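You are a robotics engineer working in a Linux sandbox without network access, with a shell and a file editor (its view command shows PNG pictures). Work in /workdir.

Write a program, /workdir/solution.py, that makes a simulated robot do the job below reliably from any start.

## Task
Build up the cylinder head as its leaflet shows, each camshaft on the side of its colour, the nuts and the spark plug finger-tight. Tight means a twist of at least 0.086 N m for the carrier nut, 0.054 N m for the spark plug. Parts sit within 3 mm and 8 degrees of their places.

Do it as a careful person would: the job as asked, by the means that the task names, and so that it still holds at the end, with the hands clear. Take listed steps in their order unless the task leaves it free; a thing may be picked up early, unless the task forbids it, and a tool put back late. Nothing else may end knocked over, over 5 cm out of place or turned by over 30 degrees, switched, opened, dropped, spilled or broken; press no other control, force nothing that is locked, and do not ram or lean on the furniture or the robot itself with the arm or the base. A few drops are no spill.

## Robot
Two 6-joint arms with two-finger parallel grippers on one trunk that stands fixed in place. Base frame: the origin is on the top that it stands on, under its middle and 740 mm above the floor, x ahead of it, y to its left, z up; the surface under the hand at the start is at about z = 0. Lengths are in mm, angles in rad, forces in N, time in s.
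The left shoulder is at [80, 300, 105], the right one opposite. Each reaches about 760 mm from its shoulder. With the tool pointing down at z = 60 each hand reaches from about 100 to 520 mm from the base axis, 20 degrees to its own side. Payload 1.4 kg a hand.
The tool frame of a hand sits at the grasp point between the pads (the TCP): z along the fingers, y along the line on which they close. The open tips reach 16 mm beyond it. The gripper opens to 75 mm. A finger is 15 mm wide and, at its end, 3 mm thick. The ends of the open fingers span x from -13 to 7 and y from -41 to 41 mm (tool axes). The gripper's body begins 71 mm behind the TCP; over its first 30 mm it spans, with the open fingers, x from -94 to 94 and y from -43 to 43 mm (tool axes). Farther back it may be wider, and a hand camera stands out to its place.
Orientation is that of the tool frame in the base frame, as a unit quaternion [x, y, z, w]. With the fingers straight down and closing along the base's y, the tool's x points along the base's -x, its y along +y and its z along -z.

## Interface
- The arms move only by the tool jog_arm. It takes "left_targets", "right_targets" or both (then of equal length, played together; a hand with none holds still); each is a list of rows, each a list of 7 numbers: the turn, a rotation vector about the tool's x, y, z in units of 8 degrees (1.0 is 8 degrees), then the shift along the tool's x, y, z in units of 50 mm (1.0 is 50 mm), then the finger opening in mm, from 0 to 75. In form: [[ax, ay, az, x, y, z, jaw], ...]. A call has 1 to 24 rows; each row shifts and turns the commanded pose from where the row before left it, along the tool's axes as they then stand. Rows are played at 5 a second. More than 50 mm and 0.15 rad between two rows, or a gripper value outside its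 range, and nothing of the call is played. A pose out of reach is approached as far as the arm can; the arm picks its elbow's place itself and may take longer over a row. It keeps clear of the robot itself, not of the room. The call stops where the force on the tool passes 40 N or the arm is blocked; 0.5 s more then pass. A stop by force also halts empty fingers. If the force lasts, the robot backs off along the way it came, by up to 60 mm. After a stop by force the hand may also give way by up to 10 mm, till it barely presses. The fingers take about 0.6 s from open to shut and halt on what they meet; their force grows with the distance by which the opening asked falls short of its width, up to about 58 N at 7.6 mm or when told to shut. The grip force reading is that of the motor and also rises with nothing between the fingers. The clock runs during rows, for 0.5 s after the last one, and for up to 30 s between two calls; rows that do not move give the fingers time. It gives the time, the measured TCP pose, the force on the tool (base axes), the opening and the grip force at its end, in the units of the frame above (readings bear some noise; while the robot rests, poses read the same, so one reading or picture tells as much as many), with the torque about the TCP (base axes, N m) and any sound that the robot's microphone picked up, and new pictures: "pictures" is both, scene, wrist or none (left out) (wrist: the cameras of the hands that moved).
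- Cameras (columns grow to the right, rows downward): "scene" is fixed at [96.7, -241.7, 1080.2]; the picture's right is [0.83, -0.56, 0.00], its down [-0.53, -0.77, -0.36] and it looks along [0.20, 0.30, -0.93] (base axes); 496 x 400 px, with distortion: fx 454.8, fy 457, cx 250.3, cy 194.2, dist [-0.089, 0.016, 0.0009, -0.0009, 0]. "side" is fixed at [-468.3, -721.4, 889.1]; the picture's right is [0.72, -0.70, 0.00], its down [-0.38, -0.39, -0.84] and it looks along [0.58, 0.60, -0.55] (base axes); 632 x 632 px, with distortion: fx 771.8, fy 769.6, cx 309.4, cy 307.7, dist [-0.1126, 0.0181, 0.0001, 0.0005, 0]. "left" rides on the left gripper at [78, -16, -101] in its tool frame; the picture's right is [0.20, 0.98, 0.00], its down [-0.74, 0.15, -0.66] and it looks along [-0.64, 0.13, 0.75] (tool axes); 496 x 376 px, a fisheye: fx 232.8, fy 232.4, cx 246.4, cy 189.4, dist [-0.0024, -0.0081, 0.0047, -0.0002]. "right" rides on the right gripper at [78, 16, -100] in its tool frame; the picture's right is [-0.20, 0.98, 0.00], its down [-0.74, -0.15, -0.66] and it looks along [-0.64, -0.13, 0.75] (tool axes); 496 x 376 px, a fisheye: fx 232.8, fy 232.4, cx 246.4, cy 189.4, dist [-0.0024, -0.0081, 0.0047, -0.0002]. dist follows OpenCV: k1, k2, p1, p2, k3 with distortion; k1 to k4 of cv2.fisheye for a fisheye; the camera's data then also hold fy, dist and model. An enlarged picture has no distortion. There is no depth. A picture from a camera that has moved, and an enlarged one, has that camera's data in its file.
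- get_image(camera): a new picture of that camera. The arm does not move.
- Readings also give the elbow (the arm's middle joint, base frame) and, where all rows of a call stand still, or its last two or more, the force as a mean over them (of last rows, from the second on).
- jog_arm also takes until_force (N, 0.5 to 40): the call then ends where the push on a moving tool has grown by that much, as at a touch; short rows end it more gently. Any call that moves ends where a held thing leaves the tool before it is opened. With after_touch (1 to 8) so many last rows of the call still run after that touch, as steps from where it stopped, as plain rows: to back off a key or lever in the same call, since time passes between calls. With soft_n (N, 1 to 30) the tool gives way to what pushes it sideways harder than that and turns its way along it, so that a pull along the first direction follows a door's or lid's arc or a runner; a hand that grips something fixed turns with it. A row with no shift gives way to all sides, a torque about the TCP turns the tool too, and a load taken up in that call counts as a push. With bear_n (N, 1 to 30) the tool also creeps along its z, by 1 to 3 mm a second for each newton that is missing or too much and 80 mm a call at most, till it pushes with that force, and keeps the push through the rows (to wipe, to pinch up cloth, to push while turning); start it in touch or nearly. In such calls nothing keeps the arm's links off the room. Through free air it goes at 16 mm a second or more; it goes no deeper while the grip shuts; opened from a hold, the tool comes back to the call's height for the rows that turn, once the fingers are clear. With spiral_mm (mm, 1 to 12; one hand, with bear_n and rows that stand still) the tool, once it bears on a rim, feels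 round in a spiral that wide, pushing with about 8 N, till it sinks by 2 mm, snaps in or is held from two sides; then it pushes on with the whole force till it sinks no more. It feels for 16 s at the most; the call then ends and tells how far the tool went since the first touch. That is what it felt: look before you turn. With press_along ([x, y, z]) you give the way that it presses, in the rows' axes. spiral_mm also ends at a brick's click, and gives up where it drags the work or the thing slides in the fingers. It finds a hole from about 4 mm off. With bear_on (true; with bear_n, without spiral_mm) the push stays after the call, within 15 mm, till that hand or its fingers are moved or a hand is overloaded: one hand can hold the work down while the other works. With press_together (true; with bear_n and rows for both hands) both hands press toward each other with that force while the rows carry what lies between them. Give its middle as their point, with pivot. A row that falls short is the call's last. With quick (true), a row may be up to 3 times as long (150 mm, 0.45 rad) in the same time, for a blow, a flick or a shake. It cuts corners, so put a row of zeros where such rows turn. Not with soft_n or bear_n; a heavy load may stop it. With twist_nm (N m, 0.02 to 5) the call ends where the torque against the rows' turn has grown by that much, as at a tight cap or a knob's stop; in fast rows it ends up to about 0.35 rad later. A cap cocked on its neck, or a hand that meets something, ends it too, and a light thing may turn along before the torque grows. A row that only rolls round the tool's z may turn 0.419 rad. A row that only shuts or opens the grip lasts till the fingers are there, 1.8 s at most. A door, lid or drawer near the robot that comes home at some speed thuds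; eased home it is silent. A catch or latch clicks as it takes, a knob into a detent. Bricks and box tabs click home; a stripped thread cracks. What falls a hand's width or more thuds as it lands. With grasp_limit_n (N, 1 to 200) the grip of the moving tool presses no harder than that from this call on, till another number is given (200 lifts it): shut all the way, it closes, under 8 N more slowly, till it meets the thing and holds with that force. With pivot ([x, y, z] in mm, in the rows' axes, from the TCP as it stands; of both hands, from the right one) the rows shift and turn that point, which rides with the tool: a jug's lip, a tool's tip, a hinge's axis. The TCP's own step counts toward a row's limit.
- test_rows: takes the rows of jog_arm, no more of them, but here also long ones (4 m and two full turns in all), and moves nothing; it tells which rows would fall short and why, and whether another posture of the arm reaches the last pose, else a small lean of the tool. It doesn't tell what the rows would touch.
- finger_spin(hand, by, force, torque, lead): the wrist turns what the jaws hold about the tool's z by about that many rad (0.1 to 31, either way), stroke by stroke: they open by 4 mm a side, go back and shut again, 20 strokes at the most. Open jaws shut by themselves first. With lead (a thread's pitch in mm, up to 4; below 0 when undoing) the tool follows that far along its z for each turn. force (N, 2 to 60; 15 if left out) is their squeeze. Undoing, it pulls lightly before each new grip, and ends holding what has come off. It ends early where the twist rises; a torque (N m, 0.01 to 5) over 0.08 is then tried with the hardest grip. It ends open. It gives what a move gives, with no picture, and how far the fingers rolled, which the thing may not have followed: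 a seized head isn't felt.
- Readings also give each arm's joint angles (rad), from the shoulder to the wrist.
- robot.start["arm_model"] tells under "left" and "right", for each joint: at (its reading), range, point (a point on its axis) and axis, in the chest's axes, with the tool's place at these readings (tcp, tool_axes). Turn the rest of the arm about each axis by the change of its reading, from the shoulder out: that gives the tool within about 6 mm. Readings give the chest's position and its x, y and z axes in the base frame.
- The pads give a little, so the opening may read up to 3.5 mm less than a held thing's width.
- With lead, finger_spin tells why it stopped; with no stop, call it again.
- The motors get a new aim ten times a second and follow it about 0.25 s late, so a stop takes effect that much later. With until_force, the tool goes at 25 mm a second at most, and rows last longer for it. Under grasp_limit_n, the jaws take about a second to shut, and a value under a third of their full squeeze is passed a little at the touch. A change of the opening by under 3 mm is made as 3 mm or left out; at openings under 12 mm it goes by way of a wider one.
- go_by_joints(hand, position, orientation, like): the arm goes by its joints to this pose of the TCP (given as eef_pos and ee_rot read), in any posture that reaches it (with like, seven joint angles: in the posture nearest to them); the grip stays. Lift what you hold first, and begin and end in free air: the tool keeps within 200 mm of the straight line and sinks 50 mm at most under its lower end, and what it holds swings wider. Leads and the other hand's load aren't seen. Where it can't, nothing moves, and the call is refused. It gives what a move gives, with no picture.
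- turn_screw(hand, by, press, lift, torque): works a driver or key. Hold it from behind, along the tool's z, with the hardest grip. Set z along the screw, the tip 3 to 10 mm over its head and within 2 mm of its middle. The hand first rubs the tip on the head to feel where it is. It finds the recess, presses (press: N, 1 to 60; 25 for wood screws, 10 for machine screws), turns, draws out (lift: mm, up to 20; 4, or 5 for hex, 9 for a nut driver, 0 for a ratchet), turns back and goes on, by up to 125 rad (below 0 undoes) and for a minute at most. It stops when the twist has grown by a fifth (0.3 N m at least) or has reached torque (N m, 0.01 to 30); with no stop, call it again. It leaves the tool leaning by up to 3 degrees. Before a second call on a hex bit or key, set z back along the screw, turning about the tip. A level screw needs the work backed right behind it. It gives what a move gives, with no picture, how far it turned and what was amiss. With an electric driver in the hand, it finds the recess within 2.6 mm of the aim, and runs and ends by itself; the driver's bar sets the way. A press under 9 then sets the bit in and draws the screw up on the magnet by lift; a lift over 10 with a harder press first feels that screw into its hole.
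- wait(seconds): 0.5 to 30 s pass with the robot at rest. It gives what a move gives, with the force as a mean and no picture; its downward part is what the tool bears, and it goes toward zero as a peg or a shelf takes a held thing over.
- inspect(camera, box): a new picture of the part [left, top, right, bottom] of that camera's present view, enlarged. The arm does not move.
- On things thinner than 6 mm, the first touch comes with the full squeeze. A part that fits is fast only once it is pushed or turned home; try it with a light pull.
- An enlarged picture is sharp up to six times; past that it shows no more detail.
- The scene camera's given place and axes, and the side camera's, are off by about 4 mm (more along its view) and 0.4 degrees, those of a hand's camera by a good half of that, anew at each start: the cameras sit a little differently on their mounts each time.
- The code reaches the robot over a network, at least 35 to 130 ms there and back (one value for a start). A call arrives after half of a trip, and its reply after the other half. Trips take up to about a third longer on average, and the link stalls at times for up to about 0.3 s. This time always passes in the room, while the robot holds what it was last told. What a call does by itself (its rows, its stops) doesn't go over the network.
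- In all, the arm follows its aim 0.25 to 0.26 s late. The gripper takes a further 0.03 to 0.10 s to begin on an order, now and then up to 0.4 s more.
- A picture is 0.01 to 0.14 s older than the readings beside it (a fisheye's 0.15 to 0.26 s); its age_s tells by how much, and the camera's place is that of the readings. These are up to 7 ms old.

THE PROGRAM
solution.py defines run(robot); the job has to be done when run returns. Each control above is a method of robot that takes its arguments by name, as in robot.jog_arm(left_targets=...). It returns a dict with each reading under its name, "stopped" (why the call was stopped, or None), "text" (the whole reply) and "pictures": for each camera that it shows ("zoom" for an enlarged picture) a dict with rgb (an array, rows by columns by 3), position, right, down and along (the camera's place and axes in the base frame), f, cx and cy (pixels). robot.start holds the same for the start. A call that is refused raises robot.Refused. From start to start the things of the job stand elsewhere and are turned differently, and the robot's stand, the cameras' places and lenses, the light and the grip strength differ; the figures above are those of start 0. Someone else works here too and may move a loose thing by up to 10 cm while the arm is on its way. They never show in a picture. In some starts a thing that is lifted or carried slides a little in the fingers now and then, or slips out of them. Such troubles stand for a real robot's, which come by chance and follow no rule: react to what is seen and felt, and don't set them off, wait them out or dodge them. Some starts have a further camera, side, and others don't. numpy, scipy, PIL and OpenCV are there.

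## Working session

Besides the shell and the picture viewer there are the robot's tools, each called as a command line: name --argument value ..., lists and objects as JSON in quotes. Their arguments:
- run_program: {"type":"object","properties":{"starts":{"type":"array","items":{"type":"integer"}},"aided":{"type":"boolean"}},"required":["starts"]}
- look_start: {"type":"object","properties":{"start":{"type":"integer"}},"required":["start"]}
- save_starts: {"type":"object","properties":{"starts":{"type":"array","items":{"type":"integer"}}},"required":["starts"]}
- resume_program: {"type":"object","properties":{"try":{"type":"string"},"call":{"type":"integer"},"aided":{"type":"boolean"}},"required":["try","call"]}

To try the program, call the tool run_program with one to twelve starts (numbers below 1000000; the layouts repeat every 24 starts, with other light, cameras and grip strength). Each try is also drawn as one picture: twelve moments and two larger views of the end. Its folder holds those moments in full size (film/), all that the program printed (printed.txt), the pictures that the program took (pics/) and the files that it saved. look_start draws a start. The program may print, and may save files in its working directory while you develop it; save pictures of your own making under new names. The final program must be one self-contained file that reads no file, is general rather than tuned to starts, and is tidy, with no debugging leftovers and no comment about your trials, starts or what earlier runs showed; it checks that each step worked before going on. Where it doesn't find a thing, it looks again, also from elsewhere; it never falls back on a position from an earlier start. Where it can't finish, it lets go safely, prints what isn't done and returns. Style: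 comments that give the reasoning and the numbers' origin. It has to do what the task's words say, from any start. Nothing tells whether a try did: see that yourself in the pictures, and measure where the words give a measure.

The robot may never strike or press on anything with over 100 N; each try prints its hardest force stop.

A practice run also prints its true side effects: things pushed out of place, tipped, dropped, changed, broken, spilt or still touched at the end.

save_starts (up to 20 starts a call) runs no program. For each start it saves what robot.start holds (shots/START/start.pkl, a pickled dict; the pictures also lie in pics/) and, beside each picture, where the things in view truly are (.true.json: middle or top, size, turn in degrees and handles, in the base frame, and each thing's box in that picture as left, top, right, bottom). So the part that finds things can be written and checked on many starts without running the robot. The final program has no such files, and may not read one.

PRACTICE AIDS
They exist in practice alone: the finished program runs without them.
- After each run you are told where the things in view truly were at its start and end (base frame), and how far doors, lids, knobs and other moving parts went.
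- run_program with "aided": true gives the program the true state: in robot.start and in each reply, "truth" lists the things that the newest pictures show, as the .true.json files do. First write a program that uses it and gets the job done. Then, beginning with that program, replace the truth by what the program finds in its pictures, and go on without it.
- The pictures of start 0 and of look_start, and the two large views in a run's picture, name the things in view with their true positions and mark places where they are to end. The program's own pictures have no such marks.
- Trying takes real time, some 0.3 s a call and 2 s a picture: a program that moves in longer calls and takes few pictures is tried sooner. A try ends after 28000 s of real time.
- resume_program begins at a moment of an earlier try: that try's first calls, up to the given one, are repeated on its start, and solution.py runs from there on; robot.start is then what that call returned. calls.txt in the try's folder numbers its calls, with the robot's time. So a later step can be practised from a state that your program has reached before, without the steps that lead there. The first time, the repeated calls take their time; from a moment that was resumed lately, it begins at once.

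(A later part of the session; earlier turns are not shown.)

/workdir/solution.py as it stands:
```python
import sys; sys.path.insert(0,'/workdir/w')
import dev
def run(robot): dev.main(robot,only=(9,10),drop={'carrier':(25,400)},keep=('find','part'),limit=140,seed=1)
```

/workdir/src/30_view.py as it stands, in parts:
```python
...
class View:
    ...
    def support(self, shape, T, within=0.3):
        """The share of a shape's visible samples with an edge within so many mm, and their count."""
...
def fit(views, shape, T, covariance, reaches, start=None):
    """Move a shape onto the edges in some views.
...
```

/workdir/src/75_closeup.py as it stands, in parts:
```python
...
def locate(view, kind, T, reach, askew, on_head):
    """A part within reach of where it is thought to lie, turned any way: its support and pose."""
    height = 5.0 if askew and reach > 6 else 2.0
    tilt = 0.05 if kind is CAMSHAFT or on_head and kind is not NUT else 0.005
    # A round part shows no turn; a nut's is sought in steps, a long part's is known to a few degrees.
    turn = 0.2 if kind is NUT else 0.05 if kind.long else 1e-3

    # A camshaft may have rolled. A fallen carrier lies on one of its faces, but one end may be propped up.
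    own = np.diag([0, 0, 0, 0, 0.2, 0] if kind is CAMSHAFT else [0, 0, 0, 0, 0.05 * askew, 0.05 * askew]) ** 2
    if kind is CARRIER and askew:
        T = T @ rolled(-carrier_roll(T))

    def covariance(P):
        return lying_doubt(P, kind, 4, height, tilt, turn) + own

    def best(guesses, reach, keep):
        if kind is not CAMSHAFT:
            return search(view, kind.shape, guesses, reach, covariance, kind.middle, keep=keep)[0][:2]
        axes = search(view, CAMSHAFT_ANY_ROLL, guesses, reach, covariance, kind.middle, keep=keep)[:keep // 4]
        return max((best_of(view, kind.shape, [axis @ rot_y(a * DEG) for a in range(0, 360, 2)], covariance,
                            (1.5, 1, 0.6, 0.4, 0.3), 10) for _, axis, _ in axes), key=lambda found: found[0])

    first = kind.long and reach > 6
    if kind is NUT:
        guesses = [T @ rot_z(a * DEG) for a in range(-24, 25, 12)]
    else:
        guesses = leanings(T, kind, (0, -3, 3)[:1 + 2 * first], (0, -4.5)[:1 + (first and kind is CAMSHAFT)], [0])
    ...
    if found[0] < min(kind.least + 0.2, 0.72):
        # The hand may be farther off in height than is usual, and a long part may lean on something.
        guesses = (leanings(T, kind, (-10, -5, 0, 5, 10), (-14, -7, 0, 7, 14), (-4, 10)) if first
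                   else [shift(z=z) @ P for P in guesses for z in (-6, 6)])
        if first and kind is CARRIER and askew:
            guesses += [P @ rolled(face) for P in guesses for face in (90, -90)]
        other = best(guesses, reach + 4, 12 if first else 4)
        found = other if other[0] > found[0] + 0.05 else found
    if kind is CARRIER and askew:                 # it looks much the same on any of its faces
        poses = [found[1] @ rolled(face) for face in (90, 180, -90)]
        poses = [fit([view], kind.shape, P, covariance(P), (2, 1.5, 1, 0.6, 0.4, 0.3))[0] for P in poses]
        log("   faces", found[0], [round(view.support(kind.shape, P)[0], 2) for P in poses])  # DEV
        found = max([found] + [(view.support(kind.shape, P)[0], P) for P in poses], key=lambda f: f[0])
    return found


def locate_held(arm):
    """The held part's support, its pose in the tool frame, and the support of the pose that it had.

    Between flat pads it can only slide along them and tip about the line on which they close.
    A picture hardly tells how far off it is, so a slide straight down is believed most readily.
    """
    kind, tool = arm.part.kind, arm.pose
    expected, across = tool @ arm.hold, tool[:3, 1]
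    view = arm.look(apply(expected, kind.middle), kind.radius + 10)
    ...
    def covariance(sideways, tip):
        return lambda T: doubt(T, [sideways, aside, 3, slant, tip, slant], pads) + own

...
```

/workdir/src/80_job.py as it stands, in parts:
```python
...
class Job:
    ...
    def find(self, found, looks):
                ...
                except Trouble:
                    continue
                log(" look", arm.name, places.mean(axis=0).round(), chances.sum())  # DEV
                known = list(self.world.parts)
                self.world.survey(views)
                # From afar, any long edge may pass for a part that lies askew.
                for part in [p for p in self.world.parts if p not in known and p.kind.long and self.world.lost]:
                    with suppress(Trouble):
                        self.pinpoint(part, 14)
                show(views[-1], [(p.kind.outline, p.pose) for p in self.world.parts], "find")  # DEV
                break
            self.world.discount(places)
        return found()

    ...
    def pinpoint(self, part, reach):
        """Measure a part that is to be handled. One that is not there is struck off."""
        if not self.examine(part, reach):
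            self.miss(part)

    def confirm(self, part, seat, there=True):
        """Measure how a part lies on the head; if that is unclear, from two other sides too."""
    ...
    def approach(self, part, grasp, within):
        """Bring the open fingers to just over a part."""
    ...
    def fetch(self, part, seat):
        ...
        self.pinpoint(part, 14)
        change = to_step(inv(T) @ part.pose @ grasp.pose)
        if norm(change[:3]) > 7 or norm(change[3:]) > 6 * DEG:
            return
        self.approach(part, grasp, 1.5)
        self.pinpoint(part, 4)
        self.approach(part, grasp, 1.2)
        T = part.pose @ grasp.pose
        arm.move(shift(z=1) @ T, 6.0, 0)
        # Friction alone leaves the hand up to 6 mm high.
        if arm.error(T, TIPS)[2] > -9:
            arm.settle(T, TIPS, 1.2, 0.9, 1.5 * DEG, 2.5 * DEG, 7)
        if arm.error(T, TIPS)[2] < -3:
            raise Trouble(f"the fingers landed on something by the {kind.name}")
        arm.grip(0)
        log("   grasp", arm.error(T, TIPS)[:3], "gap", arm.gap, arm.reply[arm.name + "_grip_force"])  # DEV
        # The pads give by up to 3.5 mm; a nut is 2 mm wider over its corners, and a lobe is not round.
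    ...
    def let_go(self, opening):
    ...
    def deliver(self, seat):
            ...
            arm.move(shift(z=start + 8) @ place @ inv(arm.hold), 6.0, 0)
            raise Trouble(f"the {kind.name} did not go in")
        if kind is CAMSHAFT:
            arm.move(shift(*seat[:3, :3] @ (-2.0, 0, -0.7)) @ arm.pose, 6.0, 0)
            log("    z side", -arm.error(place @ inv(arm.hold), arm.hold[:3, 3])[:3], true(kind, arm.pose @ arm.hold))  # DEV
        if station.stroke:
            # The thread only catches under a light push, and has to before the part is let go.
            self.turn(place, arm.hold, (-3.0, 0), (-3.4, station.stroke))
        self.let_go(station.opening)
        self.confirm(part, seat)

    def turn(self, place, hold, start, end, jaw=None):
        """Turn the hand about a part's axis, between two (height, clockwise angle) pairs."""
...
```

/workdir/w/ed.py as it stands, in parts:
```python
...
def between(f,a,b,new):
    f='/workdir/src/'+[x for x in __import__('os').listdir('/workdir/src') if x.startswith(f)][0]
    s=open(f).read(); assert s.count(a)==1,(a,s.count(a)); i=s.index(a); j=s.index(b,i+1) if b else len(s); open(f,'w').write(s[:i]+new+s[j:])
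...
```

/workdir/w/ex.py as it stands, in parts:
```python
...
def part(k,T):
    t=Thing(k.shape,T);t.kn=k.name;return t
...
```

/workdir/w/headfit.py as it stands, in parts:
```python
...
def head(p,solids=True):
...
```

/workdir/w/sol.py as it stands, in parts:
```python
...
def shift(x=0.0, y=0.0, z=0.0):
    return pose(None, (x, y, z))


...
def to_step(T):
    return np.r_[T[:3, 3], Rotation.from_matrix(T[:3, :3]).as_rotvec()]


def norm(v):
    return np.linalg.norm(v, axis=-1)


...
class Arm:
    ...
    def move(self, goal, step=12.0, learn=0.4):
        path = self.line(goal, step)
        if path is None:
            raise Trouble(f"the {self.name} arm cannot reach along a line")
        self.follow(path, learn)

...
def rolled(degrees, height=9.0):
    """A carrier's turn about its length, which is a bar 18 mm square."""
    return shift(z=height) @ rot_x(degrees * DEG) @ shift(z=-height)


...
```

```bash
cd /workdir/w; ./E <<'EOF'
between('75','''    if kind is CARRIER and askew:                 # it looks much''','''def locate_held''','''    if kind is CARRIER and askew:
        # It looks much the same on any of its faces; but on the studs it cannot lie on its side.
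        for P in [found[1] @ rolled(face) for face in ((180,) if on_head else (90, 180, -90))]:
            P, _ = fit([view], kind.shape, P, covariance(P), (2, 1.5, 1, 0.6, 0.4, 0.3))
            log("   faces", found[0], view.support(kind.shape, P)[0])  # DEV
            found = max(found, (view.support(kind.shape, P)[0] - 0.015, P), key=lambda f: f[0])
    return found


''')
between('80','''        self.pinpoint(part, 14)
        change =''','''        arm.move(shift(z=1) @ T, 6.0, 0)''','''        # The second look, from just over the part, leaves little room for the arm's errors.
        for reach, most_shift, most_turn, within in ((14, 7, 6 * DEG, 1.5), (4, 12, 35 * DEG, 1.2)):
            self.pinpoint(part, reach)
            change, T = to_step(inv(T) @ part.pose @ grasp.pose), part.pose @ grasp.pose
            if norm(change[:3]) > most_shift or norm(change[3:]) > most_turn:
                return
            self.approach(part, grasp, within)
''')
sub('80','''        self.let_go(station.opening)
        self.confirm(part, seat)
''','''        self.let_go(station.opening)
        part.askew = kind is CAMSHAFT
        self.confirm(part, seat)
''')
EOF
grep -n "def fetch" -A36 ../src/80_job.py | sed -n 14,40p; grep -n "def locate(" -A48 ../src/75_closeup.py | tail -16;  cat ../src/30_view.py
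```

```text
311-            return self.use(arm)
312-        self.use(arm)
313-        part.pose, arm.jaw = station.place, station.opening
314-        self.attempt = T = part.pose @ grasp.pose
315-        self.go(over(arm, kind, part.pose, T, HOVER))
316-        if self.world.on_head(part.middle):
317-            self.register()
318-        # The second look, from just over the part, leaves little room for the arm's errors.
319-        for reach, most_shift, most_turn, within in ((14, 7, 6 * DEG, 1.5), (4, 12, 35 * DEG, 1.2)):
320-            self.pinpoint(part, reach)
321-            change, T = to_step(inv(T) @ part.pose @ grasp.pose), part.pose @ grasp.pose
322-            if norm(change[:3]) > most_shift or norm(change[3:]) > most_turn:
323-                return
324-            self.approach(part, grasp, within)
325-        arm.move(shift(z=1) @ T, 6.0, 0)
326-        # Friction alone leaves the hand up to 6 mm high.
327-        if arm.error(T, TIPS)[2] > -9:
328-            arm.settle(T, TIPS, 1.2, 0.9, 1.5 * DEG, 2.5 * DEG, 7)
329-        if arm.error(T, TIPS)[2] < -3:
330-            raise Trouble(f"the fingers landed on something by the {kind.name}")
331-        arm.grip(0)
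332-        log("   grasp", arm.error(T, TIPS)[:3], "gap", arm.gap, arm.reply[arm.name + "_grip_force"])  # DEV
333-        # The pads give by up to 3.5 mm; a nut is 2 mm wider over its corners, and a lobe is not round.
334-        least, most = (2 * LOBE_BASE, grasp.width + 2.5) if kind is CAMSHAFT else (grasp.width, grasp.width + 0.7)
66-            guesses += [P @ rolled(face) for P in guesses for face in (90, -90)]
67-        other = best(guesses, reach + 4, 12 if first else 4)
68-        found = other if other[0] > found[0] + 0.05 else found
69-    if kind is CARRIER and askew:
70-        # It looks much the same on any of its faces; but on the studs it cannot lie on its side.
71-        for P in [found[1] @ rolled(face) for face in ((180,) if on_head else (90, 180, -90))]:
72-            P, _ = fit([view], kind.shape, P, covariance(P), (2, 1.5, 1, 0.6, 0.4, 0.3))
73-            log("   faces", found[0], view.support(kind.shape, P)[0])  # DEV
74-            found = max(found, (view.support(kind.shape, P)[0] - 0.015, P), key=lambda f: f[0])
75-    return found
76-
77-
78-def locate_held(arm):
79-    """The held part's support, its pose in the tool frame, and the support of the pose that it had.
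80-
81-    Between flat pads it can only slide along them and tip about the line on which they close.

# ---------------------------------------------------------------------------
# Pictures, and fitting shapes to their edges.
# ---------------------------------------------------------------------------
def camera_pose(picture):
    axes = np.array([picture["right"], picture["down"], picture["along"]], float).T
    u, _, vt = np.linalg.svd(axes)
    return pose(u @ vt, picture["position"])


class View:
    """An enlarged picture (a pinhole view) and the best known pose of its camera."""
    DIRECTIONS = 12

    def __init__(self, picture, camera, screens=()):
        self.rgb = np.asarray(picture["rgb"])
        self.f = float(picture["f"])
        self.centre = np.array([picture["cx"], picture["cy"]], float)
        self.size = np.array(self.rgb.shape[1::-1])
        self.camera = camera
        self.screens = list(screens)          # (shape, pose) of what may stand in the way
        # The root evens out the contrast of edges in shadow and in light.
        tone = cv2.GaussianBlur(np.sqrt(self.rgb.astype(np.float32) * 255), (0, 0), 0.7)
        self.gx = cv2.Scharr(tone, cv2.CV_32F, 1, 0, scale=1 / 32)
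        self.gy = cv2.Scharr(tone, cv2.CV_32F, 0, 1, scale=1 / 32)
        self._maps = {}

    def masked(self, shrink, wanted, height=PLATE_TOP + 4):
        """A smaller view without screens, which has edges only where a level is wanted and not hidden."""
        size = self.size // shrink
        cx, cy = (self.centre + 0.5) / shrink - 0.5
        rgb = cv2.resize(self.rgb[:shrink * size[1], :shrink * size[0]], size, interpolation=cv2.INTER_AREA)
        view = View({"rgb": rgb, "f": self.f / shrink, "cx": cx, "cy": cy}, self.camera)
        pixels = np.stack(np.meshgrid(*[(np.arange(64) + 0.5) * n / 64 for n in size]), axis=-1)
        points = view.on_plane(pixels.reshape(-1, 2), height)
        shown = (self.unhidden(points) & wanted(points)).reshape(64, 64).astype(np.uint8)
        view.mask = cv2.resize(cv2.dilate(shown, np.ones((3, 3))), size, interpolation=cv2.INTER_NEAREST)
        view.gx, view.gy = view.gx * view.mask[..., None], view.gy * view.mask[..., None]
        return view

    def project(self, points):
        local = apply(inv(self.camera), points)
        return self.centre + self.f * local[..., :2] / np.maximum(local[..., 2:], 1e-3)

    def inside(self, pixels, margin=2):
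        return ((pixels >= margin) & (pixels <= self.size - 1 - margin)).all(axis=-1)

    def ray(self, pixels):
        xy = (np.asarray(pixels, float) - self.centre) / self.f
        return unit(np.concatenate([xy, np.ones_like(xy[..., :1])], axis=-1)) @ self.camera[:3, :3].T

    def on_plane(self, pixels, z):
        eye, ray = self.camera[:3, 3], self.ray(pixels)
        return eye + ray * (z - eye[2]) / np.minimum(ray[..., 2:], -1e-3)

    def scale(self, point):
        """Pixels to the millimetre at a point, or at several."""
        return self.f / np.maximum(apply(inv(self.camera), point)[..., 2], 1e-3)

    def colours(self, points, measure):
        """A measure of the colour at each of some points; 0 outside the picture."""
        pixels = self.project(np.reshape(points, (1, -1, 3))).astype(np.float32)
        return measure(cv2.remap(self.rgb, pixels, None, cv2.INTER_LINEAR)[0])

    def unhidden(self, points):
        return unhidden(self.screens, self.camera[:3, 3], points)

    def outline(self, shape, T):
        """A shape's visible edge samples: own points, pixels, and normals in the picture."""
        points, tangents = shape.edges(apply(inv(T), self.camera[:3, 3]))
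        world = apply(T, points)
        pixels = self.project(world)
        along = unit(self.project(world + 0.1 * tangents @ T[:3, :3].T) - pixels)
        keep = self.inside(pixels)
        keep[keep] = self.unhidden(world[keep])
        return points[keep], pixels[keep], along[keep, ::-1] * (1, -1)

    def _slopes(self, pixels):
        flat = pixels.reshape(len(pixels), -1, 2).astype(np.float32)
        return [cv2.remap(g, flat, None, cv2.INTER_LINEAR).reshape(*pixels.shape[:-1], 3)
                for g in (self.gx, self.gy)]

    def nearest_edges(self, pixels, normals, reach):
        """For each sample the offset of the best edge along its normal, and its strength (0..1)."""
        steps = np.arange(-reach - 0.5, reach + 0.75, 0.5)
        tangents = normals[:, ::-1] * (-1, 1)
        grid = (pixels[:, None, None] + steps[:, None, None] * normals[:, None, None]
                + np.array([-1.5, 0, 1.5])[:, None] * tangents[:, None, None])
        gx, gy = (g.mean(axis=2) for g in self._slopes(grid))
        across = norm(gx * normals[:, None, :1] + gy * normals[:, None, 1:])
        along = norm(gx * tangents[:, None, :1] + gy * tangents[:, None, 1:])
        before, at, after = across[:, :-2], across[:, 1:-1], across[:, 2:]
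        # An edge counts by how far its slope across outweighs twice its slope along;
        # the grain of the pictures reaches about 2.
        clear = np.maximum(at - 2 * along[:, 1:-1] - 1.5, 0)
        strength = np.where((at >= before) & (at > after), clear / (clear + 4), 0)
        best = np.argmax(strength * np.exp(-0.5 * (steps[1:-1] / (0.7 * reach)) ** 2), axis=1)
        i = np.arange(len(best)), best
        bend = np.minimum(before[i] - 2 * at[i] + after[i], -1e-6)
        return steps[1:-1][best] + np.clip(0.25 * (before[i] - after[i]) / bend, -0.5, 0.5), strength[i]

    def support(self, shape, T, within=0.3):
        """The share of a shape's visible samples with an edge within so many mm, and their count."""
        _, pixels, normals = self.outline(shape, T)
        if len(pixels) < 8:
            return 0.0, len(pixels)
        reach = max(1.0, round(2 * within * self.scale(T[:3, 3])) / 2)
        _, strength = self.nearest_edges(pixels, normals, reach)
        return float(np.minimum(strength / 0.4, 1).mean()), len(pixels)

    def edge_maps(self, spread):
        """For each direction, how much better an edge of it is near a pixel than is usual there."""
        if spread not in self._maps:
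            maps = []
            xx, xy, yy = ((a * b).sum(axis=2) for a, b in
                          ((self.gx, self.gx), (self.gx, self.gy), (self.gy, self.gy)))
            disc = cv2.getStructuringElement(cv2.MORPH_ELLIPSE, (2 * spread + 1,) * 2)
            for k in range(self.DIRECTIONS):
                c, s = math.cos(k * np.pi / self.DIRECTIONS), math.sin(k * np.pi / self.DIRECTIONS)
                across = np.maximum(c * c * xx + 2 * c * s * xy + s * s * yy, 0)
                clear = np.maximum(np.sqrt(across) - 2 * np.sqrt(np.maximum(xx + yy - across, 0)) - 1.5, 0)
                near = cv2.GaussianBlur(cv2.dilate(clear / (clear + 4), disc), (0, 0), 0.5 + spread / 2)
                maps.append(near - 0.7 * cv2.blur(near, (12 * spread + 9,) * 2))
            self._maps[spread] = np.array(maps)
        return self._maps[spread]

    def slide(self, shape, T, reach, spread):
        """How well the outline fits at each shift of up to reach pixels: an array, rows down."""
        _, pixels, normals = self.outline(shape, T)
        score = np.zeros((2 * reach + 1,) * 2, np.float32)
        maps = self.edge_maps(spread)
        kinds = np.round(np.arctan2(normals[:, 1], normals[:, 0]) * self.DIRECTIONS / np.pi).astype(int)
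        for (x, y), kind in zip(np.round(pixels).astype(int), kinds % self.DIRECTIONS):
            x0, y0 = max(x - reach, 0), max(y - reach, 0)
            part = maps[kind, y0:y + reach + 1, x0:x + reach + 1]
            x0, y0 = x0 - x + reach, y0 - y + reach
            score[y0:y0 + part.shape[0], x0:x0 + part.shape[1]] += part
        return score / max(len(pixels), 8)


def peaks(score, count, apart):
    """The best local maxima of a score map as (value, (x, y) from the map's middle)."""
    tops = np.argwhere(score >= cv2.dilate(score, np.ones((2 * apart + 1,) * 2, np.uint8)))
    values = score[tuple(tops.T)]
    return [(float(values[i]), tops[i, ::-1] - np.array(score.shape[::-1]) // 2)
            for i in np.argsort(-values)[:count]]


def doubt(T, spread, frame=None):
    """Covariance of a pose in its own axes, from three shifts and three turns in another frame's."""
    if frame is None:
        frame = pose(None, T[:3, 3])
    rel = inv(T) @ frame
    carry = np.zeros((6, 6))
    carry[:3, :3] = carry[3:, 3:] = rel[:3, :3]
    carry[:3, 3:] = np.cross(rel[:3, 3], rel[:3, :3].T).T
    return carry @ np.diag(np.square(spread)) @ carry.T


def fit(views, shape, T, covariance, reaches, start=None):
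    """Move a shape onto the edges in some views.

    T is where it is expected and covariance how far off that may be; reaches are the distances
    in mm over which edges are sought, round by round. Gives the pose and its information matrix
    from the pictures alone.
    """
    prior = np.linalg.inv(covariance)
    now = T if start is None else start
    information = np.zeros((6, 6))
    for reach in reaches:
        slopes, misses, weights, widths = [], [], [], []
        for view in views:
            points, pixels, normals = view.outline(shape, now)
            if len(points) < 6:
                continue
            in_pixels = max(1.5, round(2 * reach * view.scale(now[:3, 3])) / 2)
            miss, strength = view.nearest_edges(pixels, normals, in_pixels)
            to_camera = inv(view.camera) @ now
            local = apply(to_camera, points)
            pull = np.c_[normals, -(normals * local[:, :2]).sum(axis=1) / local[:, 2]]
            pull = (pull * view.f / local[:, 2:]) @ to_camera[:3, :3]
            slopes.append(np.c_[pull, np.cross(points, pull)])
            misses.append(miss)
            weights.append(strength)
            widths.append(np.full(len(miss), max(0.5, in_pixels / 4)))
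        if not slopes:
            break
        slopes, misses, weights, widths = map(np.concatenate, (slopes, misses, weights, widths))
        off, step = to_step(inv(T) @ now), np.zeros(6)
        for slack in (4, 2, 1, 1, 1):
            w = weights / (1 + ((misses - slopes @ step) / (slack * widths)) ** 2) ** 2 / (2 * widths) ** 2
            information = slopes.T @ (slopes * w[:, None])
            step = np.linalg.solve(information + prior, slopes.T @ (w * misses) - prior @ off)
        now = now @ from_step(step)
    return now, information


def search(view, shape, guesses, reach, covariance, anchor=(0, 0, 0), level=True, keep=4, fine=True):
    """Find a shape within reach (mm) of one of some poses: (support, pose, information), best first.

    The outline is slid over the picture and the best few places are fitted. With level the
    shape slides at its height, else square to the line of sight. anchor is its middle.
    """
    found, eye = [], view.camera[:3, 3]
    for T in guesses:
        middle = apply(T, anchor)
        scale = view.scale(middle)
        spread = int(np.clip(round(0.6 * scale), 1, 4))
        for value, offset in peaks(view.slide(shape, T, int(reach * scale) + 1, spread), keep, 2 * spread + 1):
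            pixel = view.project(middle) + offset
            moved = view.on_plane(pixel, middle[2]) if level else eye + view.ray(pixel) * norm(middle - eye)
            found.append((value, shift(*(moved - middle)) @ T, max(1.0, 2.5 / scale)))
    results = []
    for _, T, wide in sorted(found, key=lambda f: -f[0])[:keep]:
        reaches = wide * np.array([2, 1.5, 1, 0.6, 0.4, 0.3] if fine else [1.5, 1, 0.6])
        T, information = fit([view], shape, T, covariance(T), reaches)
        results.append((view.support(shape, T)[0], T, information))
    return sorted(results, key=lambda r: -r[0])


def raw_pixels(lens, local):
    """Where points in a camera's frame lie in its plain, distorted picture."""
    off_axis, k = norm(local[..., :2])[..., None] + 1e-9, lens["dist"]
    if lens["model"] == "fisheye":
        a = np.arctan2(off_axis, local[..., 2:])
        radius = a * (1 + k[0] * a ** 2 + k[1] * a ** 4 + k[2] * a ** 6 + k[3] * a ** 8)
    else:
        a = np.minimum(off_axis / np.maximum(local[..., 2:], 1e-3), 1.2)
        radius = a * (1 + k[0] * a ** 2 + k[1] * a ** 4)
    return local[..., :2] / off_axis * radius * (lens["f"], lens["fy"]) + (lens["cx"], lens["cy"])


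def enlarge(robot, name, camera, point, radius):
    """An enlarged picture of a ball round a point, or None if little of it is in view."""
    lens = robot.start["pictures"][name]
    local = apply(inv(camera), point)
    across = turn_onto(EZ, unit(local))[:3, :2]
    rim = raw_pixels(lens, local + polygon(radius, 16) @ across.T)
    size = lens["rgb"].shape[1::-1]
    low, high = np.clip(rim.min(axis=0), 0, size), np.clip(rim.max(axis=0) + 1, 0, size)
    if local[2] <= 0 or (high - low < np.maximum(0.4 * np.ptp(rim, axis=0), 12)).any():
        return None
    return robot.inspect(camera=name, box=[int(v) for v in (*low, *high)])["pictures"]["zoom"]


def in_sight(robot, name, camera, points, margin):
    """Which points lie in a camera's plain picture, by a margin of pixels."""
    lens = robot.start["pictures"][name]
    local = apply(inv(camera), points)
    pixels, size = raw_pixels(lens, local), np.array(lens["rgb"].shape[1::-1])
    return (local[:, 2] > 0) & ((pixels > margin) & (pixels < size - margin)).all(axis=1)
```

```bash
cd /workdir/w; ./E <<'EOF'
sub('00','''"""Build up the cylinder head."""''','''"""Build up the cylinder head: tappets, spark plug, dowels, camshafts, carriers and nuts, in that order.

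Everything is found by fitting models of the things to the edges in enlarged pictures. The fixed
camera finds the head and most parts; the hands' cameras find the rest, and measure each part
before it is taken, in the fingers, and in its seat. The arms read several millimetres and degrees
wrong, so each is first calibrated on the head, and every aim is corrected by a fresh look at it.

The job is a loop: from what is known to lie where, make the next move toward filling the next
seat. So a part that was moved, dropped or badly seated is simply sought and taken again.

Lengths are in mm and angles in rad, unless a name or comment says degrees. Poses are 4 x 4 matrices.
"""''')
EOF
cp final.py ../solution.py; cd ..; python -c "import solution"; grep -c "" solution.py; grep -nE "\b(log|show|stuck|true)\(" solution.py
```

```text
2671
```

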